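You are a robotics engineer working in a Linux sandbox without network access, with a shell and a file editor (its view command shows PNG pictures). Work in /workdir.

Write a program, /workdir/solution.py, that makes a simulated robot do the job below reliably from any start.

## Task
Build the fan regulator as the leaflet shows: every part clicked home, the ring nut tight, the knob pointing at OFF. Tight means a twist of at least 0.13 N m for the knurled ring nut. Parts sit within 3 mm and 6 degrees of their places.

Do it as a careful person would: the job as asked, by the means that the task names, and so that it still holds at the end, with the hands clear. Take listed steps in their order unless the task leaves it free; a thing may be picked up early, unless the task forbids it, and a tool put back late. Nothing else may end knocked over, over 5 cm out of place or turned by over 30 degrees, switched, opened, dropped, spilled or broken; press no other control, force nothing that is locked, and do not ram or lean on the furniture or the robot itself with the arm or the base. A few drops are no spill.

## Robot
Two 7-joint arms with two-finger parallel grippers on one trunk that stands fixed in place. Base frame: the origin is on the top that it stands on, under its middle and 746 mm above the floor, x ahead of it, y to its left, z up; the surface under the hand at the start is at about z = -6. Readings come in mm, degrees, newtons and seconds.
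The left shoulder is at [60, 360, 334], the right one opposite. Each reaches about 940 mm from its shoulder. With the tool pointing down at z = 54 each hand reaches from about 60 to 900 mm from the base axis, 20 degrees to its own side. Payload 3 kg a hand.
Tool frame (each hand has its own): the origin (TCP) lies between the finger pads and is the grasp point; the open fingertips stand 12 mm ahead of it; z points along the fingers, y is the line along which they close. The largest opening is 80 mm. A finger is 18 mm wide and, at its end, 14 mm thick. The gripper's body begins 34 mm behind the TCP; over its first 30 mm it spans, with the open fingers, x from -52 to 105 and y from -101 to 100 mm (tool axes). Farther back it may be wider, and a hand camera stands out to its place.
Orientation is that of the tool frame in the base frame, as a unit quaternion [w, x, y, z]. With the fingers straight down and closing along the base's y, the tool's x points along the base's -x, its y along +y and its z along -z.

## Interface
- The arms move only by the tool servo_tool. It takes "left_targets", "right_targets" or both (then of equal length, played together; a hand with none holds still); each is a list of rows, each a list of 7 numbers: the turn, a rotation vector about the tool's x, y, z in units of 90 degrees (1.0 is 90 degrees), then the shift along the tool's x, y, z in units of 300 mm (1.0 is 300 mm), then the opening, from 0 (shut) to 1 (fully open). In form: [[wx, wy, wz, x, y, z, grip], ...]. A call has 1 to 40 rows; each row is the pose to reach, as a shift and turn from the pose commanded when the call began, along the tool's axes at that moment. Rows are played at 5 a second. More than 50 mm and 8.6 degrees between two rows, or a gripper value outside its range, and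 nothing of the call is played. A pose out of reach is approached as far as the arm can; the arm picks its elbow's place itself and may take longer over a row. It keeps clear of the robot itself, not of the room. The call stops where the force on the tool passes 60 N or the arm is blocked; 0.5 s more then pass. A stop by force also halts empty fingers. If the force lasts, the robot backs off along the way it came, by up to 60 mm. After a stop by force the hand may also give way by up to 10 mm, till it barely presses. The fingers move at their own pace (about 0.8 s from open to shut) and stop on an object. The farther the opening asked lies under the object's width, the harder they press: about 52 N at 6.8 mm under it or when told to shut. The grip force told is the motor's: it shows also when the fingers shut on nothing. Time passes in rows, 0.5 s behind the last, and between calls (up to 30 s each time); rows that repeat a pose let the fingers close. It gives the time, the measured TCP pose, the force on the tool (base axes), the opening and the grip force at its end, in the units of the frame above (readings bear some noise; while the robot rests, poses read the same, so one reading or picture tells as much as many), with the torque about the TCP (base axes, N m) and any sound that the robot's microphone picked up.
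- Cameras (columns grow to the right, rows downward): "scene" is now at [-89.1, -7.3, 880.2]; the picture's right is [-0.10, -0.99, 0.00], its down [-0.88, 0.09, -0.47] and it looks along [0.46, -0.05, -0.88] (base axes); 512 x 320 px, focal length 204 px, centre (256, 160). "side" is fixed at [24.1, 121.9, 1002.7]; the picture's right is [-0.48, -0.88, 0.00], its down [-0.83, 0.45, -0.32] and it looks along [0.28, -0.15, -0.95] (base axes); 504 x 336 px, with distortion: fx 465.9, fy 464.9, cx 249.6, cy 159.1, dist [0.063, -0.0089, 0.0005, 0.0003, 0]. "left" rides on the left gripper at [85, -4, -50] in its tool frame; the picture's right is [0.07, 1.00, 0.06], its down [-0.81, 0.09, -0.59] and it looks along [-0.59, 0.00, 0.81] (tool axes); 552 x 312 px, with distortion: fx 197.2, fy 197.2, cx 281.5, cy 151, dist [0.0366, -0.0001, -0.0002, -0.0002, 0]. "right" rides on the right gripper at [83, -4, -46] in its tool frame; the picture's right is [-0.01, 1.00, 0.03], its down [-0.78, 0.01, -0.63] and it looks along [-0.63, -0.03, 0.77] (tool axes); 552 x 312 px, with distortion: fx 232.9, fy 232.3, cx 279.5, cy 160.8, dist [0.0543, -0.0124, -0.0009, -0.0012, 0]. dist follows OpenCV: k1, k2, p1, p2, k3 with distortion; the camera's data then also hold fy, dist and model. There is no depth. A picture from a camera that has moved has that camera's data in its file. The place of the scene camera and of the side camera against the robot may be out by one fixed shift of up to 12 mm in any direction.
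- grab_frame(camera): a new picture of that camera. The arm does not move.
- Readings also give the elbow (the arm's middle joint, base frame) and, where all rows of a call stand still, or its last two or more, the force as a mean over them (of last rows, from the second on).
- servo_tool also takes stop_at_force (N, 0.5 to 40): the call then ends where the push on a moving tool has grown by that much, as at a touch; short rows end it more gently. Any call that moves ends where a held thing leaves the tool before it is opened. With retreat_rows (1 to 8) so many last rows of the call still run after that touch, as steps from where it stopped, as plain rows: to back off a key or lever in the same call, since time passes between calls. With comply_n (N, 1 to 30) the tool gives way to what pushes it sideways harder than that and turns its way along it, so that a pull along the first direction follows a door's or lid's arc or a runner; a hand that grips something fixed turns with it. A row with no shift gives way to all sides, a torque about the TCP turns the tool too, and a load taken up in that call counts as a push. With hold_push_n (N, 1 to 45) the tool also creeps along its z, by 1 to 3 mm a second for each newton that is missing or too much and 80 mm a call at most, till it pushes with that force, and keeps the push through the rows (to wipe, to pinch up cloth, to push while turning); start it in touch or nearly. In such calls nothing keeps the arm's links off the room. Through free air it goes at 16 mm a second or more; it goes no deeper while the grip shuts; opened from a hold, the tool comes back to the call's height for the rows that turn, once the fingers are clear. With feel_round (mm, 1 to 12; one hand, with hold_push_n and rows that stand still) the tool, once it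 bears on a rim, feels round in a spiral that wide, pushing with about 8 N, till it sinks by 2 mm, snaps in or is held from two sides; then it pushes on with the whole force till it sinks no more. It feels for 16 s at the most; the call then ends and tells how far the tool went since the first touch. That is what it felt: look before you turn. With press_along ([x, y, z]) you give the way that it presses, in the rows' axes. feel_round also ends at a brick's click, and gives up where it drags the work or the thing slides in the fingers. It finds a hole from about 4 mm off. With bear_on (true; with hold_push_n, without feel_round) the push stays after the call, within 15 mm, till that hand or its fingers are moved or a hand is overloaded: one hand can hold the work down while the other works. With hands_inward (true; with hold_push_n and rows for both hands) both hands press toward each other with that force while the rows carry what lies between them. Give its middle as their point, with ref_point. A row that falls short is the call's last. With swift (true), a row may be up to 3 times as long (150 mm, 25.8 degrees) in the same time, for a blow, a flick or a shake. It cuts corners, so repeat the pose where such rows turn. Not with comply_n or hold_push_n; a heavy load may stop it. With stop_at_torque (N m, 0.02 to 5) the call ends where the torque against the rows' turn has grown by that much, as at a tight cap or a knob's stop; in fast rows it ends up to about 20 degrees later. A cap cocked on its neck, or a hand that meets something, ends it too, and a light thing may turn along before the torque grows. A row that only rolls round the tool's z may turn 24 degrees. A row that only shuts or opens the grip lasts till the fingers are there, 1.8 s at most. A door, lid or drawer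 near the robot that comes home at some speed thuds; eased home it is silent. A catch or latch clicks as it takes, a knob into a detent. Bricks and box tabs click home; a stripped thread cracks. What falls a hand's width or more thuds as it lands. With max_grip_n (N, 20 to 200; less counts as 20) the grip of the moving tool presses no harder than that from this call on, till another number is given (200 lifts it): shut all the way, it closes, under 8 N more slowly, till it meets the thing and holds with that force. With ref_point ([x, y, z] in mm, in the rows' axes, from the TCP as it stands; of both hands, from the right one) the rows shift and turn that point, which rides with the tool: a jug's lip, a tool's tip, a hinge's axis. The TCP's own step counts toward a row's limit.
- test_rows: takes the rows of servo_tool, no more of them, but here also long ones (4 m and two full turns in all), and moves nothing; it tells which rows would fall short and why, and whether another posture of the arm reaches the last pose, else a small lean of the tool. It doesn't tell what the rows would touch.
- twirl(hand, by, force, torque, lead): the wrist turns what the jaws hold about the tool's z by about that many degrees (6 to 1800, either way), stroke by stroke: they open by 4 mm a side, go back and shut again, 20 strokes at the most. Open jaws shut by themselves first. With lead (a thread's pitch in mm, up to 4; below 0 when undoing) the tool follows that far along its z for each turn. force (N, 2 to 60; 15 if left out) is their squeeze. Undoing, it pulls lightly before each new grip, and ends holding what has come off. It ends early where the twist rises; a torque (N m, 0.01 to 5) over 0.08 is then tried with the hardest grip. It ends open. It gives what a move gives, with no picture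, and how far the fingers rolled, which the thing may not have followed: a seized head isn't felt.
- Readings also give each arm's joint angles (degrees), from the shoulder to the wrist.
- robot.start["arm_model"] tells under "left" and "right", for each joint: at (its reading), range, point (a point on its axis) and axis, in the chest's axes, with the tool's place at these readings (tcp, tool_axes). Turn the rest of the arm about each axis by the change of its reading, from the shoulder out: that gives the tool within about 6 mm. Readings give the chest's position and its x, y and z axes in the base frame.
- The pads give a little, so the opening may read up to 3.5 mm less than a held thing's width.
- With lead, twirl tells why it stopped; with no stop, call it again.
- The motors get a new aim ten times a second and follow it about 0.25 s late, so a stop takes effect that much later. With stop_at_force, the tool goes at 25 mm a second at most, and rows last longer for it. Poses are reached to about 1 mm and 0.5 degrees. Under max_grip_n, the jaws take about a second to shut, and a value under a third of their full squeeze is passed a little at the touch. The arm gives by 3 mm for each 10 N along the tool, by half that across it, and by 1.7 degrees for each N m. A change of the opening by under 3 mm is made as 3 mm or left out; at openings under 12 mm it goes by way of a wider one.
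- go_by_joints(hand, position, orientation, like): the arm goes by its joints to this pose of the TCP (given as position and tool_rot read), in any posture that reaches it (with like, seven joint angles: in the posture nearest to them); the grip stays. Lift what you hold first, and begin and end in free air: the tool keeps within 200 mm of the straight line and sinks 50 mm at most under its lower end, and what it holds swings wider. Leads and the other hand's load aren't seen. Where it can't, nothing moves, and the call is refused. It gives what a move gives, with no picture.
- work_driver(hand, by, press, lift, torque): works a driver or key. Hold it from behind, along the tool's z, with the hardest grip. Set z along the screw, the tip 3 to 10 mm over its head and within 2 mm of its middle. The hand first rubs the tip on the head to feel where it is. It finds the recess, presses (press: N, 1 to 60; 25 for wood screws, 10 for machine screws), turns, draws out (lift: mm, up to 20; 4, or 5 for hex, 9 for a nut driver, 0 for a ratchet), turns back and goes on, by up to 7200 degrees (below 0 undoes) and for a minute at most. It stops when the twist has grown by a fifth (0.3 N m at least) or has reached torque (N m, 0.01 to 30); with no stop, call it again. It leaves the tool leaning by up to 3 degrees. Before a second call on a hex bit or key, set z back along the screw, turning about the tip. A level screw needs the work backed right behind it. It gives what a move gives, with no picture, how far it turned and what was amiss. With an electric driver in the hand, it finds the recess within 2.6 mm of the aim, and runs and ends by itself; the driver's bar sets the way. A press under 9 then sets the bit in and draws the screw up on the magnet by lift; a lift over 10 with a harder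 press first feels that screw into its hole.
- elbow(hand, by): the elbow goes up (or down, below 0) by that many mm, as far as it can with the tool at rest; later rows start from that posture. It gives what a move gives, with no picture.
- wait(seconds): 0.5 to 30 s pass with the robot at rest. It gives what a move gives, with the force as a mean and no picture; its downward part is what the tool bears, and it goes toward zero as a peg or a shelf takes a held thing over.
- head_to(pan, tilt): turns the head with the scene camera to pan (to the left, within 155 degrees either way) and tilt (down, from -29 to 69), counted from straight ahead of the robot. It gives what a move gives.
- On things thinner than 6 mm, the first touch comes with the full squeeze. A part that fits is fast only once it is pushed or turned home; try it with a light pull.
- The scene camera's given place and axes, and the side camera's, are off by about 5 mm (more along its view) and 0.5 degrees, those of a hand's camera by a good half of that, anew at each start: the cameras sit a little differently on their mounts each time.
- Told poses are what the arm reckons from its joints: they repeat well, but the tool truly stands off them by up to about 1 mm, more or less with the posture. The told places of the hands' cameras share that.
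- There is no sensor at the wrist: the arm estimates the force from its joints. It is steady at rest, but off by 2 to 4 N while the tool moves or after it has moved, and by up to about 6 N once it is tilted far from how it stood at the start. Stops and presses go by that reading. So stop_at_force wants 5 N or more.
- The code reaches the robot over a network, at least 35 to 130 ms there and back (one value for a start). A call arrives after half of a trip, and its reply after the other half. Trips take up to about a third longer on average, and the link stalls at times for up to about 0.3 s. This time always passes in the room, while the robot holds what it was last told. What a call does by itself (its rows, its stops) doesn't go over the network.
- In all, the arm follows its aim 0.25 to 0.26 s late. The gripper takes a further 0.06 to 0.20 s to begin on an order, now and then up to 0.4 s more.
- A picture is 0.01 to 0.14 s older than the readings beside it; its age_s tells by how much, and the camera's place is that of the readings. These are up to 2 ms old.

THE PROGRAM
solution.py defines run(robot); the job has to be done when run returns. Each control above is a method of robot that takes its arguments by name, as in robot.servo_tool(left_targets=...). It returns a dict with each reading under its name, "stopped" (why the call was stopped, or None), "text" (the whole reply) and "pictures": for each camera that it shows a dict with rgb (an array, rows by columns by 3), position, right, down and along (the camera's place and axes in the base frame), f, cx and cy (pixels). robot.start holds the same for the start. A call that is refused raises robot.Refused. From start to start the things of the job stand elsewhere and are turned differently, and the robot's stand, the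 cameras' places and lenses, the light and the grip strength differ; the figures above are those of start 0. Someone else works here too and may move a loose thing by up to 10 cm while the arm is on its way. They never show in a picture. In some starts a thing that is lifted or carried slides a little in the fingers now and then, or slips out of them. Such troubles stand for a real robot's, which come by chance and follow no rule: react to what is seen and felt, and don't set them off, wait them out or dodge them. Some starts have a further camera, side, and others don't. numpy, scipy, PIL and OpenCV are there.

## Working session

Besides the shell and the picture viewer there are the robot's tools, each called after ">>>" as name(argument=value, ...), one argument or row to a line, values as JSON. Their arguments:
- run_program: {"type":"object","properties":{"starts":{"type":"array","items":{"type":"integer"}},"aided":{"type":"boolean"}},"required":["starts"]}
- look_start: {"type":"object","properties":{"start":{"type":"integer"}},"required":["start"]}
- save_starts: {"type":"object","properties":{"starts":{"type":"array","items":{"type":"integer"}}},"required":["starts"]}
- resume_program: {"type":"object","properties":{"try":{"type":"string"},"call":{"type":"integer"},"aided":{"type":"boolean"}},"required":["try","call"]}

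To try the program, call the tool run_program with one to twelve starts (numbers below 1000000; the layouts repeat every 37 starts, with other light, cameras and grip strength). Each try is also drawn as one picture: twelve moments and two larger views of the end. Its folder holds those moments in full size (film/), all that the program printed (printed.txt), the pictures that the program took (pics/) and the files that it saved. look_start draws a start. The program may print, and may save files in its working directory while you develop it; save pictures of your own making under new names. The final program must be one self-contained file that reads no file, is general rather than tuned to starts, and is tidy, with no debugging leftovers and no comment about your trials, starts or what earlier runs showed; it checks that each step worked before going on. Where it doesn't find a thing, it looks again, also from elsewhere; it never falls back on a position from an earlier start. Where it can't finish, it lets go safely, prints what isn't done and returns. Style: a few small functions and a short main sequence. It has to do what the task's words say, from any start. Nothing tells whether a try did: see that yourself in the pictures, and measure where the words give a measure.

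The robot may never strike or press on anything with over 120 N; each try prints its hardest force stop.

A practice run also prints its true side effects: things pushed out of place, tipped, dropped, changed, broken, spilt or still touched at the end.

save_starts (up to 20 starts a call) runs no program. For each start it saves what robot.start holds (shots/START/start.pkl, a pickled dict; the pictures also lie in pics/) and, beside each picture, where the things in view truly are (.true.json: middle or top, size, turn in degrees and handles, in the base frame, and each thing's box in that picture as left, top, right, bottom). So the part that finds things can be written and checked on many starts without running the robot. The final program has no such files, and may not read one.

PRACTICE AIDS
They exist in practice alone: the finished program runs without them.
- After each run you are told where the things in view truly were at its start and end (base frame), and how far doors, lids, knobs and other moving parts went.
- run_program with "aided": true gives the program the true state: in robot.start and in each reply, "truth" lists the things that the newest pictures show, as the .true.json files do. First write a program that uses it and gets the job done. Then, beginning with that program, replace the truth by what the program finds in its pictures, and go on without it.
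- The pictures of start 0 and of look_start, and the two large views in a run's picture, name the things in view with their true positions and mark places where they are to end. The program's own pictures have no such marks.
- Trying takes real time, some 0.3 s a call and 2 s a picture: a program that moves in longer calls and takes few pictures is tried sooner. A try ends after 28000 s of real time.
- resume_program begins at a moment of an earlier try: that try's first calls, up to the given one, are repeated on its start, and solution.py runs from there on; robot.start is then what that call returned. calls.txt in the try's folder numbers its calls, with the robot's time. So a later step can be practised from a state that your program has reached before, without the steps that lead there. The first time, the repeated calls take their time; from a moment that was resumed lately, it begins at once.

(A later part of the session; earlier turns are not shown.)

```bash
cd /workdir/dev && ls -la && cat a_core.py b_fit.py
```

```text
total 2236
drwxr-xr-x 4 agent agent    4096 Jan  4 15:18 .
drwxr-xr-x 7 agent agent    4096 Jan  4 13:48 ..
drwxr-xr-x 2 agent agent    4096 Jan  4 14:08 __pycache__
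-rw-r--r-- 1 agent agent   10681 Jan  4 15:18 a_core.py
-rw-r--r-- 1 agent agent   10642 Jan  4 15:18 b_fit.py
-rw-r--r-- 1 agent agent    2327 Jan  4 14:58 c1.py
-rw-r--r-- 1 agent agent     769 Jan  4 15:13 c10.py
-rw-r--r-- 1 agent agent    1330 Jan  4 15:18 c11.py
-rw-r--r-- 1 agent agent    1315 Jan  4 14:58 c2.py
-rw-r--r-- 1 agent agent    1081 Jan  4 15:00 c3.py
-rw-r--r-- 1 agent agent     583 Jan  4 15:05 c4.py
-rw-r--r-- 1 agent agent     973 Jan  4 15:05 c5.py
-rw-r--r-- 1 agent agent     476 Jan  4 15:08 c6.py
-rw-r--r-- 1 agent agent    2611 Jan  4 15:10 c7.py
-rw-r--r-- 1 agent agent     925 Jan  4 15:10 c8.py
-rw-r--r-- 1 agent agent    2527 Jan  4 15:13 c9.py
-rw-r--r-- 1 agent agent    4991 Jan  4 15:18 c_kit.py
-rw-r--r-- 1 agent agent    5842 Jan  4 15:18 d_move.py
-rw-r--r-- 1 agent agent     660 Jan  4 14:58 data.py
-rw-r--r-- 1 agent agent    2092 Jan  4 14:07 dbg.py
-rw-r--r-- 1 agent agent   12354 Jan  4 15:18 e_see.py
-rw-r--r-- 1 agent agent    7669 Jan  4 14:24 f_plan.py
-rw-r--r-- 1 agent agent     147 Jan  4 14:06 fake.py
-rw-r--r-- 1 agent agent    6153 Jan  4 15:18 g_bench.py
-rwxr-xr-x 1 agent agent     173 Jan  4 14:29 lg.sh
-rw-r--r-- 1 agent agent    2178 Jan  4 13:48 lib0.py
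-rw-r--r-- 1 agent agent 1064861 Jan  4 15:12 m.png
-rw-r--r-- 1 agent agent 1030071 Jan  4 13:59 m2.png
-rw-r--r-- 1 agent agent    1901 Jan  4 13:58 meas.py
-rwxr-xr-x 1 agent agent      61 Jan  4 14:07 mk.sh
-rw-r--r-- 1 agent agent     619 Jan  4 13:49 mont.py
drwxr-xr-x 2 agent agent    4096 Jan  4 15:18 old
-rw-r--r-- 1 agent agent      15 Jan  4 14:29 resume.txt
-rw-r--r-- 1 agent agent    1959 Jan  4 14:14 smoke.py
-rw-r--r-- 1 agent agent     366 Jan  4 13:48 tru.py
-rw-r--r-- 1 agent agent    1973 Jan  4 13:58 util.py
-rw-r--r-- 1 agent agent     202 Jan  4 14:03 v1.py
-rw-r--r-- 1 agent agent     308 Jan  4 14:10 v2.py
"""Builds the fan regulator as its leaflet shows.

The hands' cameras find each part by its colour and measure it by fitting its shape to
several pictures. Parts that lie on a side are stood up on the mat, then each is set in its
place and pressed home. Lengths are in mm, angles in degrees, poses are 4 x 4 matrices.
"""
import collections
import functools
import itertools

import cv2
import numpy as np
from scipy.spatial.transform import Rotation

X, Y, Z = np.eye(3)
log = print  # DEBUG


class Failed(Exception):
    """A step did not work."""


def best(options):
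    """Of pairs of a score and an option, the option that scores highest."""
    return max(options, key=lambda pair: pair[0])[1]


# ---------------------------------------------------------------- geometry

def shift(*offset):
    pose = np.eye(4)
    pose[:3, 3] = np.hstack(offset)
    return pose


def turn(rotvec):
    pose = np.eye(4)
    pose[:3, :3] = cv2.Rodrigues(np.radians(np.asarray(rotvec, float)))[0]
    return pose


def rotvec_of(pose):
    return Rotation.from_matrix(pose[:3, :3]).as_rotvec(degrees=True)


def placed(pose, position):
    """The pose's orientation at another position."""
    return shift(np.asarray(position) - pose[:3, 3]) @ pose


def apply(pose, points):
    return np.asarray(points) @ pose[:3, :3].T + pose[:3, 3]


inv = np.linalg.inv
norm = np.linalg.norm


def unit(v):
    return v / (norm(v, axis=-1, keepdims=True) + 1e-12)


def wrap(angle, about=0.0):
    return (angle - about + 180.0) % 360.0 - 180.0 + about


def bearing(v):
    return np.degrees(np.arctan2(v[1], v[0]))


def angle_between(a, b):
    return np.degrees(np.arccos(np.clip(unit(a) @ unit(b), -1, 1)))


def swing(a, b):
    """The shortest turn that takes direction a to b, as a rotation vector."""
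    return unit(np.cross(a, b)) * angle_between(a, b)


def hand_pose(position, yaw, tilt=0.0):
    """Fingers down, the camera looking along yaw; a positive tilt raises the camera."""
    return shift(position) @ turn(yaw * Z) @ turn((tilt + 180) * Y)


def line(start, goal, step=40.0):
    """Poses from start to goal, close enough together to be rows."""
    way, spin = goal[:3, 3] - start[:3, 3], rotvec_of(inv(start) @ goal)
    count = int(max(norm(way) / step, norm(spin) / 7.5)) + 1
    return [shift(way * t) @ start @ turn(spin * t) for t in np.linspace(0, 1, count + 1)[1:]]


def through(start, waypoints):
    return [pose for a, b in zip([start] + waypoints, waypoints) for pose in line(a, b)]


# ---------------------------------------------------------------- arms

class View:
    """A picture of a hand's camera, with the tool's pose at that moment."""

    def __init__(self, picture, tool, arm):
        self.tool, self.arm, self.width = tool, arm, arm.width
        self.rgb = np.asarray(picture["rgb"], np.float32)
        self.focal = np.array([picture["f"], picture.get("fy", picture["f"])])
        self.centre = np.array([picture["cx"], picture["cy"]]) - 0.5
        self.dist = np.asarray(picture.get("dist", np.zeros(5)), float)

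    @property
    def camera(self):
        return self.tool @ self.arm.mount

    def project(self, points):
        local = apply(inv(self.camera), points)
        depth = np.maximum(local[..., 2], 1.0)
        x, y = np.clip(local[..., 0] / depth, -2, 2), np.clip(local[..., 1] / depth, -1.2, 1.2)
        k1, k2, p1, p2, k3 = self.dist
        r2 = x * x + y * y
        radial = 1 + r2 * (k1 + r2 * (k2 + r2 * k3))
        bent = [x * radial + 2 * p1 * x * y + p2 * (r2 + 2 * x * x),
                y * radial + 2 * p2 * x * y + p1 * (r2 + 2 * y * y)]
        return np.stack(bent, -1) * self.focal + self.centre

    def rays(self, pixels):
        flat = (np.asarray(pixels, float).reshape(-1, 1, 2) - self.centre) / self.focal
        flat = cv2.undistortPoints(flat, np.eye(3), self.dist)[:, 0]
        return unit(np.c_[flat, np.ones(len(flat))]) @ self.camera[:3, :3].T

    def on_plane(self, pixels, height):
        rays, eye = self.rays(pixels), self.camera[:3, 3]
        return eye + rays * ((height - eye[2]) / np.minimum(rays[:, 2:], -1e-3))


def camera_pose(picture):
    pose = shift(picture["position"])
    pose[:3, :3] = np.array([picture["right"], picture["down"], picture["along"]]).T
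    return pose


class Arm:
    EASY_JOINTS = np.array([[-100, -45, -1, 60, -60, 10, -175], [100, 60, 1, 160, 60, 140, 85]])
    LAST_JOINTS = np.array([[-150, -70, -2, 32, -115, -25, -203], [150, 90, 2, 173, 115, 170, 113]])

    def __init__(self, robot, side):
        self.robot, self.side = robot, side
        self.sign = 1 if side == "left" else -1
        model, chest = robot.start["arm_model"][side], robot.start["chest position"]
        self.links = list(zip(np.add(model["point"], chest), np.array(model["axis"]), model["at"]))
        self.shoulder = self.links[0][0]
        self.opening, self.load, self.heard = 80.0, None, ""
        self.note(robot.start)
        self.first_pose = self.pose
        self.mount = self.told_mount = inv(self.pose) @ camera_pose(robot.start["pictures"][side])

    def note(self, reply):
        w, x, y, z = reply[self.side + "_tool_rot"]
        self.pose = shift(reply[self.side + "_position"])
        self.pose[:3, :3] = Rotation.from_quat([x, y, z, w]).as_matrix()
        self.width = reply[self.side + "_width"]
        self.force = np.array(reply[self.side + "_contact_force"])
        self.joints = np.array(reply[self.side + "_joint angles"])
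        self.elbow = np.array(reply[self.side + "_elbow"])
        self.heard += str(reply.get("heard") or "")
        self.reply = reply  # DEBUG
        return reply

    @property
    def position(self):
        return self.pose[:3, 3]

    @property
    def clicked(self):
        return self.heard.rfind("snap") > self.heard.rfind("pop")

    def look(self):
        reply = self.robot.grab_frame(camera=self.side)
        self.heard += str(reply.get("heard") or "")
        picture = reply["pictures"][self.side]
        return View(picture, camera_pose(picture) @ inv(self.told_mount), self)

    def rows(self, poses):
        rows, spin = [], np.zeros(3)
        for step in inv(self.pose) @ np.array(poses):
            short = rotvec_of(step)
            spin = min(short, short - 360 * unit(short), key=lambda option: norm(option - spin))
            rows.append(np.r_[spin / 90, step[:3, 3] / 300, self.opening / 80].tolist())
        return {self.side + "_targets": rows}

    def play(self, poses, **options):
        """Runs through the poses; tells whether something stopped the arm."""
        for first in range(0, len(poses), 30):
            batch = line(self.pose, poses[first]) + poses[first + 1:first + 30]
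            if self.note(self.robot.servo_tool(**self.rows(batch[:40]), **options))["stopped"]:
                return True
        return False

    def is_at(self, pose, mm=2.5, degrees=1.5):
        error = inv(self.pose) @ pose
        return norm(error[:3, 3]) < mm and norm(rotvec_of(error)) < degrees

    def move(self, goal, step=40.0, **options):
        return self.play(line(self.pose, goal, step), **options)

    def settle(self, goal):
        """Takes out what is left of the way to the goal."""
        for _ in range(4):
            if not self.is_at(goal, 0.6, 0.5):
                self.move(goal)

    def wait(self):
        self.note(self.robot.wait(seconds=0.5))

    def set_opening(self, opening, **options):
        self.opening = float(np.clip(opening, 0, 80))
        self.play([self.pose], **options)

    def can_follow(self, poses):
        poses = poses[::-(len(poses) // 40 + 1)][::-1]
        try:
            reply = self.robot.test_rows(**self.rows(poses))
        except self.robot.Refused as refusal:
            log("   refused", refusal)  # DEBUG
            return False
        if "fall short" in reply["text"]: log("   short", self.side, poses[-1][:3, 3], self.posture(poses[-1]), len(poses), reply["text"].split("(")[1][:50])  # DEBUG
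        return "fall short" not in reply["text"]

    def raise_elbow(self):
        """The elbow creeps sideways as the wrist turns; this keeps it up and off the walls."""
        out = apply(self.pose, -150 * Z) - self.shoulder
        if abs(self.joints[2]) > 35 or abs(unit(np.cross(out, Z)) @ (self.elbow - self.shoulder)) > 110:
            self.note(self.robot.elbow(hand=self.side, by=150))

    def forward(self, joints):
        """The tool's pose at these joint angles, and how it moves with each of them."""
        pose, points, axes = np.eye(4), [], []
        for (point, axis, first), angle in zip(self.links, joints):
            points.append(apply(pose, point))
            axes.append(pose[:3, :3] @ axis)
            pose = pose @ shift(point) @ turn((angle - first) * axis) @ shift(-point)
        pose = pose @ self.first_pose
        return pose, np.c_[np.radians(np.cross(axes, pose[:3, 3] - points)), axes].T

    def posture(self, pose):
        """The joint angles that reach the pose with the elbow up, or None."""
        heading = bearing(apply(pose, -150 * Z) - self.shoulder)
        yaw = bearing(-(turn(swing(pose[:3, 2], -Z)) @ pose)[:3, 0])
        joints = np.array([-self.sign * heading, 25, 0, 120, 0, 45, self.sign * (yaw - heading)])
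        for _ in range(14):
            reached, slopes = self.forward(joints)
            error = np.r_[pose[:3, 3] - reached[:3, 3], rotvec_of(pose @ inv(reached))]
            if norm(error) < 0.3:
                return np.r_[joints[:6], wrap(joints[6], -45)]
            slopes[:, 2] = 0
            step = np.linalg.solve(slopes.T @ slopes + 1e-3 * np.eye(7), slopes.T @ error)
            joints = joints + step * min(1, 30 / abs(step).max())
        return None

    def strain(self, pose):
        """Zero for an easy pose, about one at a joint's limit, infinite beyond."""
        joints = self.posture(pose)
        if joints is None:
            return np.inf
        used = np.maximum((joints - self.EASY_JOINTS) / (self.LAST_JOINTS - self.EASY_JOINTS), 0)
        return np.sum(used ** 2) if used.max() < 1 else np.inf

    def sweep(self, start, goal):
        """Poses from start to goal with the joints turning evenly, so that none runs into a limit."""
        first, last = self.posture(start), self.posture(goal)
        if first is None or last is None:
            return line(start, goal)
        fine = [self.forward(joints)[0] for joints in np.linspace(first, last, int(abs(last - first).max() / 1.5) + 2)]
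        poses = [start]
        for pose, beyond in zip(fine, fine[1:]):
            if len(line(poses[-1], beyond)) > 1:
                poses.append(pose)
        return poses[1:] + [goal]

# ---------------------------------------------------------------- shapes

def outline(width, depth, radius=0.0, x=0.0, y=0.0):
    """The corners of a rectangle with rounded corners, anticlockwise."""
    steps = np.linspace(0, 90, 7 if radius > 5 else 4) if radius else np.zeros(1)
    steps = steps[:-1] if 2 * radius == width else steps
    corners = []
    for quarter, signs in enumerate([(1, 1), (-1, 1), (-1, -1), (1, -1)]):
        arc = np.radians(90 * quarter + steps)
        middle = np.multiply(signs, [width / 2 - radius, depth / 2 - radius]) + [x, y]
        corners.append(middle + radius * np.c_[np.cos(arc), np.sin(arc)])
    return np.vstack(corners)


def circle(diameter, x=0.0, y=0.0):
    return outline(diameter, diameter, diameter / 2, x, y)


def ring(corners, height):
    return np.c_[corners, np.full(len(corners), height)]


def rim_edges(corners, face, sides, spacing):
    """Edge samples round a rim: point, direction, both faces' normals, whether it is sharp."""
    steps = np.roll(corners, -1, 0) - corners
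    run = np.r_[0, np.cumsum(norm(steps, axis=1))]
    count = max(int(run[-1] / spacing), 8)
    for along in (np.arange(count) + 0.5) * run[-1] / count:
        i = np.searchsorted(run, along) - 1
        if len(corners) > 4 or min(along - run[i], run[i + 1] - along) > 0.8:
            yield np.r_[corners[i] + unit(steps[i]) * (along - run[i]), unit(steps[i]), face, sides[i], 1]


def upright_edges(lower, upper, sides, spacing):
    count = int(norm(upper[0] - lower[0]) / spacing)
    for (i, rise), k in itertools.product(enumerate(upper - lower), range(count)):
        yield np.r_[lower[i] + rise * (k + 0.5) / count, unit(rise), sides[i - 1], sides[i], len(lower) == 4]


class Shape:
    """Upright convex solids (outline, bottom, top, optional taper) and lines (outline, height) on top faces."""

    def __init__(self, solids, lines=(), spacing=1.5):
        self.edges, self.hulls, self.corners = [], [], []
        for solid in solids:
            self.add(spacing, *solid)
        for corners, height in lines:
            self.edges += rim_edges(ring(corners, height), Z, [Z] * len(corners), spacing)
        self.edges = np.array(self.edges)
        self.low, self.high = np.vstack(self.corners).min(0), np.vstack(self.corners).max(0)

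    def add(self, spacing, corners, bottom, top, taper=1.0):
        lower, upper = ring(corners, bottom), ring(taper * corners, top)
        sides = unit(np.cross(np.roll(lower, -1, 0) - lower, upper - lower))
        self.edges += [*rim_edges(upper, Z, sides, spacing), *rim_edges(lower, -Z, sides, spacing),
                       *upright_edges(lower, upper, sides, spacing)]
        self.hulls.append((np.vstack([sides, Z, -Z]), np.r_[np.sum(sides * lower, 1), top, -bottom]))
        self.corners.append(np.vstack([lower, upper]))

    def distance(self, points):
        """Roughly how far each point is outside the shape."""
        return np.min([(points @ normals.T - offsets).max(-1) for normals, offsets in self.hulls], 0)

    def hides(self, eye, points, margin):
        """Which points the shape, grown by the margin, hides from the eye."""
        hidden = np.zeros(len(points), bool)
        for normals, offsets in self.hulls:
            rate = (points - eye) @ normals.T + 1e-9
            reach = (offsets + margin - normals @ eye) / rate
            hidden |= np.where(rate < 0, reach, 0).max(1) < np.where(rate > 0, reach, 1).min(1)
        return hidden

    def seen_edges(self, eye):
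        """The edge samples that show from the eye, and which of them lie on the silhouette."""
        points, sight = self.edges[:, :3], unit(eye - self.edges[:, :3])
        first, second = (np.sum(sight * self.edges[:, k:k + 3], 1) for k in (6, 9))
        outer = (first > 0) != (second > 0)
        seen = outer | (np.minimum(first, second) > 0.2) & (self.edges[:, 12] > 0)
        seen[seen] = ~self.hides(eye, points[seen], -0.1)
        return self.edges[seen], outer[seen]


class Thing:
    """A shape at a pose and a scale."""

    def __init__(self, shape, pose, scale=1.0):
        self.shape, self.pose, self.scale = shape, pose, scale

    def at(self, pose):
        return Thing(self.shape, pose, self.scale)

    def like(self, shape):
        return Thing(shape, self.pose, self.scale)

    @property
    def position(self):
        return self.pose[:3, 3]

    def outer(self, points):
        return apply(self.pose, np.multiply(points, self.scale))

    def inner(self, points):
        return apply(inv(self.pose), points) / self.scale

    def frame(self, *offset):
        """The pose at a point of the shape."""
        return placed(self.pose, self.outer(np.hstack(offset)))

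    def corners(self):
        return self.outer(np.vstack(self.shape.corners))

    def distance(self, points):
        return self.shape.distance(self.inner(points)) * self.scale

    def hides(self, eye, points, margin=1.0):
        return self.shape.hides(self.inner(eye), self.inner(points), margin)


FINGER = Shape([(outline(18, 14, y=7), -6, 12), (outline(20, 13, y=14), -16, -6),
                (outline(21, 18, y=18), -36, -16)], spacing=3)


def fingers(tool, width):
    return [Thing(FINGER, tool @ turn(flip * Z) @ shift(width / 2 * Y)) for flip in (0, 180)]


# ---------------------------------------------------------------- fitting shapes to pictures

def sample(image, pixels):
    flat = np.asarray(pixels, np.float32).reshape(-1, pixels.shape[-2], 2)
    values = cv2.remap(image, flat, None, cv2.INTER_LINEAR, borderMode=cv2.BORDER_REPLICATE)
    return values.reshape(pixels.shape[:-1] + image.shape[2:])


def in_sight(view, points, others=()):
    """Which points are in the picture and not behind the fingers or other things."""
    pixels = view.project(points)
    seen = np.all((pixels > 4) & (pixels < np.array(view.rgb.shape[1::-1]) - 5), 1)
    for thing in [*fingers(view.tool, view.width), *others]:
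        seen[seen] = ~thing.hides(view.camera[:3, 3], points[seen])
    return seen


def edge_normals(view, thing, edges):
    """Where the edge samples fall in the picture, and the directions across them there."""
    pixels = view.project(thing.outer(edges[:, :3]))
    along = unit(view.project(thing.outer(edges[:, :3] + 0.5 * edges[:, 3:6])) - pixels)
    return pixels, along[:, ::-1] * [1, -1]


def contrast_of(step):
    """The size of a step in colour, a change of hue counting for more than one of brightness."""
    return norm(step - 0.5 * step.mean(-1, keepdims=True), axis=-1)


def slid(view, pixels, normals, reach):
    """The edge samples shifted and enlarged together, within reach, to lie best on the picture's edges."""
    spread = pixels - pixels.mean(0)
    ways = np.stack([0 * pixels + [1, 0], 0 * pixels + [0, 1], spread / max(abs(spread).max(), 8 * reach)], -1)
    amounts = np.array(list(itertools.product(np.linspace(-reach, reach, 11), repeat=3)))
    some = slice(None, None, len(pixels) // 200 + 1)
    places, across = pixels[some] + np.moveaxis(ways[some] @ amounts.T, -1, 0), normals[some] * max(reach / 7, 1)
    step = sample(view.rgb, places + across) - sample(view.rgb, places - across)
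    return pixels + ways @ amounts[np.argmax(np.sqrt(contrast_of(step)).sum(1))]


def match_edges(view, thing, reach, others):
    """For each edge sample in sight: its point, the picture's edge within reach of it, its normal and contrast."""
    edges, _ = thing.shape.seen_edges(thing.inner(view.camera[:3, 3]))
    edges = edges[in_sight(view, thing.outer(edges[:, :3]), others)]
    pixels, normals = edge_normals(view, thing, edges)
    if not len(edges):
        return edges[:, :3], pixels, normals, np.zeros(0)
    if reach > 4:
        pixels, reach = slid(view, pixels, normals, reach), 2.5
    offsets = np.arange(-reach - 1.25, reach + 1.26, 0.25)
    lines = pixels[:, None] + offsets[:, None] * normals[:, None]
    beside = (normals[:, ::-1] * [1, -1])[:, None]
    profile = sum(sample(view.rgb, lines + k * beside) for k in (-1, 0, 1)) / 3
    contrast, offsets = cv2.GaussianBlur(contrast_of(profile[:, 6:] - profile[:, :-6]), (5, 1), 1.2), offsets[3:-3]
    before, middle, after = contrast[:, :-2], contrast[:, 1:-1], contrast[:, 2:]
    peaks = np.where((middle >= before) & (middle > after), middle, 0)
    best = np.arange(len(edges)), np.argmax(peaks * np.exp(-(offsets[1:-1] / reach) ** 2), 1)
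    fine = (after[best] - before[best]) / np.maximum(2 * middle[best] - before[best] - after[best], 1e-3)
    offset = offsets[1:-1][best[1]] + 0.125 * np.clip(fine, -1, 1)
    return edges[:, :3], pixels + offset[:, None] * normals, normals, peaks[best]


def nudged(pose, change):
    """The pose shifted and turned about its own origin, both along the outer axes."""
    return placed(turn(change[3:6]) @ pose, pose[:3, 3] + change[:3])


def fit(thing, views, slack, reaches=(4, 3, 2, 1.5, 1.5), others=()):
    """Moves a thing onto its edges in the views; gives it and the share of its edges that were found.

    The slack tells how far each of these may be off: position (3), turn (3), and optionally
    scale (1) and the camera's position (3) and turn (3) on the hand, which is then corrected.
    """
    slack = np.r_[slack, np.zeros(13 - len(slack))]
    arm, mount, state = views[0].arm, views[0].arm.mount, np.zeros(13)

    def changed(state):
        change = state * slack
        arm.mount = nudged(mount, change[7:])
        return Thing(thing.shape, nudged(thing.pose, change), thing.scale + change[6])

    def misses(state):
        moved = changed(state)
        return np.concatenate([np.sum((view.project(moved.outer(points)) - found) * normals, 1)
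                               for view, (points, found, normals, _) in zip(views, matches)])

    for reach in reaches:
        moved = changed(state)
        matches = [match_edges(view, moved, reach, others) for view in views]
        trust = np.clip(np.concatenate([match[3] for match in matches]) / 12, 0, 1) ** 2
        miss = misses(state)
        slopes = np.stack([(misses(state + 0.01 * axis) - miss) / 0.01 if free else 0 * miss
                           for axis, free in zip(np.eye(13), slack)], 1)
        step = np.zeros(13)
        for _ in range(6):
            weighted = slopes.T * trust / (1 + ((miss + slopes @ step) / (0.3 * reach)) ** 2)
            step = -np.linalg.solve(weighted @ slopes + np.eye(13), weighted @ miss + state)
        state = state + step
    found = np.sqrt(trust) * np.exp(-(misses(state) / 0.8) ** 2)
    fit.debug = misses(state), trust, matches  # DEBUG
    return changed(state), found.sum() / max(len(found), 20)
```

```bash
cd /workdir/dev && cat c_kit.py d_move.py
```

```text
# ---------------------------------------------------------------- the kit
# Sizes are nominal; the kit's true scale is measured. The nest's frame has its origin on the
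# mat under the base's middle, x along the base to the robot's right and y toward the leaflet.

class Part:
    """A part of the kit.

    The seat is its place in the nest's frame, and free is how much of its foot the fingers
    must leave free there. Its outline looks the same after each of the turns; its marks
    (middle, half breadth, half length) then tell which way round it is.
    """

    def __init__(self, name, colours, shape, seat, free, turns=(), marks=()):
        self.name, self.colours, self.shape, self.free = name, colours, shape, free
        self.seat, self.marks = np.array(seat, float), np.array(marks)
        self.round = len(shape.corners[0]) == 48
        self.size = np.ptp(shape.corners[0], axis=0)
        self.small = self.size.max() < 40
        self.middle = self.size[2] / 2 * Z
        self.turns = np.array([shift(self.middle) @ pose @ shift(-self.middle) for pose in turns])


def spins(count):
    return [turn(360 * k / count * Z) for k in range(count)]


def block(name, colour, size, x, marks=None):
    """A block for a pocket of the board. Unless it has other marks, labels lie near its top."""
    width, depth, height = size
    labels = [((side * width / 2, 0, height - 5), 3.2 * Z, -6 * side * Y) for side in (1, -1)]
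    return Part(name, [colour], Shape([(outline(width, depth), 0, height)], spacing=1.2),
                (x, 0, 14), 7.5, FLIPS, marks or labels)


FLIPS = [np.eye(4), turn(180 * X)]

# A colour: hue and how far off it may be, least and most saturation, least and most lightness.
ANY = (-9, 9)
GREEN, BLUE = (170, 40, 0.2, 9, *ANY), (245, 30, 0.33, 9, *ANY)
YELLOW, BRASS = (80, 17, 0.5, 9, -0.6, 9), (77, 15, 0.45, 9, *ANY)
RED, BROWN, MAROON = (28, 28, 0.5, 9, *ANY), (42, 25, 0.22, 1.2, -9, 0.4), (15, 30, 0.12, 0.9, -9, 0.4)
WHITE, BLACK = (0, 180, 0, 0.42, -0.1, 9), (0, 180, 0, 0.28, -9, 0.2)

POCKETS = [(-45, 10, 22), (-27, 12, 27), (0, 26, 30), (24, 8, 18), (36.5, 9, 32), (50, 10, 20)]
BOARD = Part("circuit board", [GREEN], Shape(
    [(outline(116, 48, 2), 0, 6)],
    [(outline(w + 0.3, d + 0.3, x=x), 6) for x, w, d in POCKETS] + [(circle(4, x, 19), 6) for x in (-50, 50)],
    spacing=2), (0, 0, 12), 0.6, spins(2), [((x, 19, 6), 3 * Y, -4 * X) for x in (-50, 50)])
SWITCH = Part("rotary switch", [BROWN, BRASS], Shape(
    [(outline(26, 30), 0, 18), (circle(9), 18, 37), (circle(6), 37, 51)]), (0, 0, 14), 7.5)
LARGE = block("large capacitor", YELLOW, (12, 27, 19), -27)
MEDIUM = block("medium capacitor", BLUE, (10, 22, 17), -45)
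SMALL = block("small capacitor", RED, (8, 18, 15), 24)
RESISTOR = block("ceramic resistor", WHITE, (9, 32, 16), 36.5)
TERMINAL = block("terminal block", GREEN, (10, 20, 15), 50, [(15.3 * Z, 3.2 * X, 7 * Y)])
COVER = Part("cover", [WHITE], Shape(
    [(outline(128, 58, 4), 0, 30), (circle(3.5, -20, -20), 30, 33)], [(circle(10.5), 30)],
    spacing=2), (0, 0, 8), 16, spins(2), [((-20, -20, 31), 5 * X, 4 * Y)])
DIAL = Part("dial plate", [MAROON], Shape(
    [(outline(54, 54, 5), 0, 4)], [(circle(10), 4), (circle(4, -20, -20), 4)]),
    (0, 0, 38), 0.5, spins(4), [((0, 20.5, 4), 4 * Y, -7 * X), ((-20, -20, 4), 3 * X, 3 * Y)])
NUT = Part("ring nut", [BRASS], Shape([(circle(23.6), 0, 7)], [(circle(10), 6.8)], spacing=1.2), (0, 0, 42), 1.2)
KNOB = Part("knob", [BLACK], Shape([(circle(30), 0, 18, 0.94)], [(outline(2.4, 11.6, y=7.1), 18.2)]),
            (0, 0, 52.7), 2, [flip @ spin for flip in FLIPS for spin in spins(48)], [((0, 7.2, 18.2), 3.6 * X, 4 * Y)])
PARTS = [BOARD, SWITCH, SMALL, MEDIUM, LARGE, TERMINAL, RESISTOR, COVER, DIAL, NUT, KNOB]

SIDES = list(itertools.product((1, -1), (1, -1)))
NEST = Shape([(outline(128, 58, 4), 0, 8), (outline(120.5, 51.5, 2), 8, 12)]
             + [(circle(3.5, x, 19), 12, 19.3) for x in (-50, 50)]
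             + [(outline(32, 9.6, y=35.1 * v), 0, 6.2) for v in (1, -1)]
             + [(outline(9.6, 14.6, x=70.2 * u), 0, 6.2) for u in (1, -1)]
             + [(outline(9.6, 24.5, x=70.2 * u, y=27.65 * v), 0, 6.2) for u, v in SIDES]
             + [(outline(24.6, 9.6, x=62.7 * u, y=35.1 * v), 0, 6.2) for u, v in SIDES], spacing=2.5)
MAT = Shape([(outline(700, 250, y=-10), -12, 0)], spacing=8)
RESTS = Shape([(outline(8, 56, x=x, y=40), 0, 12) for x in (-245, -185)]
              + [(outline(30, 30, x=285, y=52), 0, 12)], spacing=500)
TABLE = Shape([(outline(4000, 4000), -500, -12)], spacing=500)
HEADROOM = Shape([(outline(4000, 4000), -500, 45)], spacing=500)
LEAFLET = Shape([(outline(420, 297, y=148.5), -3, 0)], spacing=8)
LEAFLET_ROOM = Shape([(outline(430, 320, y=148.5), -160, 3)], spacing=500)
LEAFLET_LEAN = 60.0
STAND = Shape([(circle(196, 60, y), 0, 450) for y in (360, -360)]
              + [(outline(250, 215, x=25, y=y), -6, 2) for y in (360, -360)]
              + [(circle(120), -6, 20), (circle(80), 0, 900)], spacing=500)

# ---------------------------------------------------------------- moving about

def box_points(low, high, spacing):
    """Points over the surface of a box."""
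    axes = [np.linspace(a, b, int(np.ceil((b - a) / spacing)) + 1) for a, b in zip(low, high)]
    points = np.stack(np.meshgrid(*axes), -1).reshape(-1, 3)
    return points[np.any((points == low) | (points == high), 1)]


FINGER_POINTS = np.vstack([box_points(c.min(0), c.max(0), 3.6) for c in FINGER.corners])
BODY_POINTS = np.vstack([box_points([-24, -103, -60], [24, 103, -32], 12),
                         box_points([-34, -103, -100], [34, 103, -70], 30),
                         box_points([-52.5, -20, -80], [-24, 20, -45], 12),
                         *[np.c_[circle(124)[::2], np.full(12, z)] for z in range(-105, -300, -45)]])
CAMERA_POINTS = box_points([-24, -16, -28], [24, 16, 1], 10)


def hand_points(arm, tool, opening):
    return np.vstack([finger.outer(FINGER_POINTS) for finger in fingers(tool, opening)]
                     + [apply(tool, BODY_POINTS), apply(tool @ arm.mount, CAMERA_POINTS)])


def clearance(points, obstacles, enough=20.0):
    """The least distance from the points to the obstacles, up to what is enough."""
    for thing in obstacles:
        local = thing.inner(points)
        near = np.all((local > thing.shape.low - 2 * enough) & (local < thing.shape.high + 2 * enough), 1)
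        if near.any():
            enough = min(enough, thing.shape.distance(local[near]).min() * thing.scale)
        if enough <= 0:
            break
    return enough


def raised(pose, height):
    return shift(max(height - pose[2, 3], 0) * Z) @ pose


def routes(arm, goal, obstacles):
    """Clear ways to the goal: up, across and down, the shortest first."""
    hub = hand_pose([370, 200 * arm.sign, 0], -35 * arm.sign)
    for lift, stops in [(0, []), (40, []), (90, []), (90, [hub]), (200, []), (200, [hub]), (330, [hub])]:
        height = min(arm.position[2], goal[2, 3], 150) + lift
        corners = [raised(pose, height) for pose in [arm.pose, *stops, goal]]
        across = [pose for a, b in zip(corners, corners[1:]) for pose in arm.sweep(a, b)]
        if all(clearance(swept_points(arm, pose), obstacles) > 9 for pose in across[:-1]):
            yield through(arm.pose, [corners[0], *across, goal])


def swept_points(arm, tool):
    points = hand_points(arm, tool, max(arm.width, arm.opening))
    return np.vstack([points, apply(tool, arm.load.outer(arm.load.shape.edges[::3, :3]))]) if arm.load else points


def travel(arm, goal, obstacles, onward=()):
    """Takes the hand to the goal if it can get there and on through the onward poses."""
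    for path in itertools.islice(routes(arm, goal, obstacles), 3):
        if arm.can_follow(path + through(goal, list(onward))):
            for first in range(0, len(path), 24):
                arm.raise_elbow()
                if arm.play(path[first:first + 24]):
                    raise Failed("the arm was stopped on its way")
            if arm.is_at(goal, 15, 8) and not arm.is_at(goal, 1.5, 1):
                arm.wait()
                arm.settle(goal)
            if not arm.is_at(goal, 5, 3): log("   travel missed", arm.side, goal[:3, 3], arm.position, arm.joints, arm.reply["stopped"])  # DEBUG
            return arm.is_at(goal, 5, 3)
    return False


PARKED = [0, -32, 0, 100, 0, 112, 0]


def unwind(arm):
    """Brings the arm back to its ordinary posture, high above everything."""
    arm.move(raised(arm.pose, 380))
    log("   UNWIND", arm.side, arm.position, arm.joints)  # DEBUG
    try:
        arm.note(arm.robot.go_by_joints(hand=arm.side, position=arm.forward(PARKED)[0][:3, 3].tolist(),
                                        orientation=[0, 0, 1, 0], like=PARKED))
    except arm.robot.Refused as refusal:
        raise Failed(f"the {arm.side} arm is stuck") from refusal


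def park(arm, obstacles):
    home = arm.forward(PARKED)[0]
    if not arm.is_at(home, 10, 3) and not travel(arm, home, obstacles) or abs(arm.joints[2]) > 50:
        unwind(arm)


def viewpoints(arm, target, ceiling):
    """Poses above the ceiling from which the hand's camera sees the target: cost, pose, line of sight, wrist angle."""
    inward = unit(np.cross(target - arm.shoulder, Z))
    points = hand_points(arm, np.eye(4), 80)
    for yaw, lean, tilt in itertools.product(range(0, 360, 30), (0, -20, -40, 20), (0, 25)):
        pose = shift(target) @ turn(lean * inward) @ hand_pose([0, 0, 0], yaw, tilt) @ shift(-arm.mount[:3, 3])
        sight = (pose @ turn(-(34 + tilt / 3) * Y))[:3, 2]
        distance = max((apply(pose, points)[:, 2].min() - ceiling) / sight[2], 135)
        pose = shift(-distance * sight) @ pose
        if distance < 240 and sight[2] < -0.55 and arm.strain(pose) < 1.5:
            yield arm.strain(pose) + (abs(lean) + tilt + distance) / 100, pose, sight, arm.posture(pose)[6]


def look_around(bench, arm, target, count=3):
    """Pictures of the target from different sides."""
    obstacles, views, taken = bench.obstacles(), [], []
    tall = [thing for thing in obstacles if thing.distance(target) > 8]
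    options = [option for option in viewpoints(arm, target, bench.ceiling(target))
               if not any(thing.hides(target - 150 * option[2], np.array([target]), 5)[0] for thing in tall)]

    def cost(option):
        likeness = sum(max(1 - angle_between(option[2], sight) / 50, 0) for sight in taken)
        return option[0] + 2.5 * likeness + abs(option[3] - arm.joints[6]) / 600

    for _ in range(min(len(options), 25)):
        options.sort(key=cost)
        _, pose, sight, _ = options.pop(0)
        if clearance(swept_points(arm, pose), obstacles) > 10 and bench.go(arm, pose):
            views.append(arm.look())
            taken.append(sight)
        if len(views) == count:
            break
    return views
```

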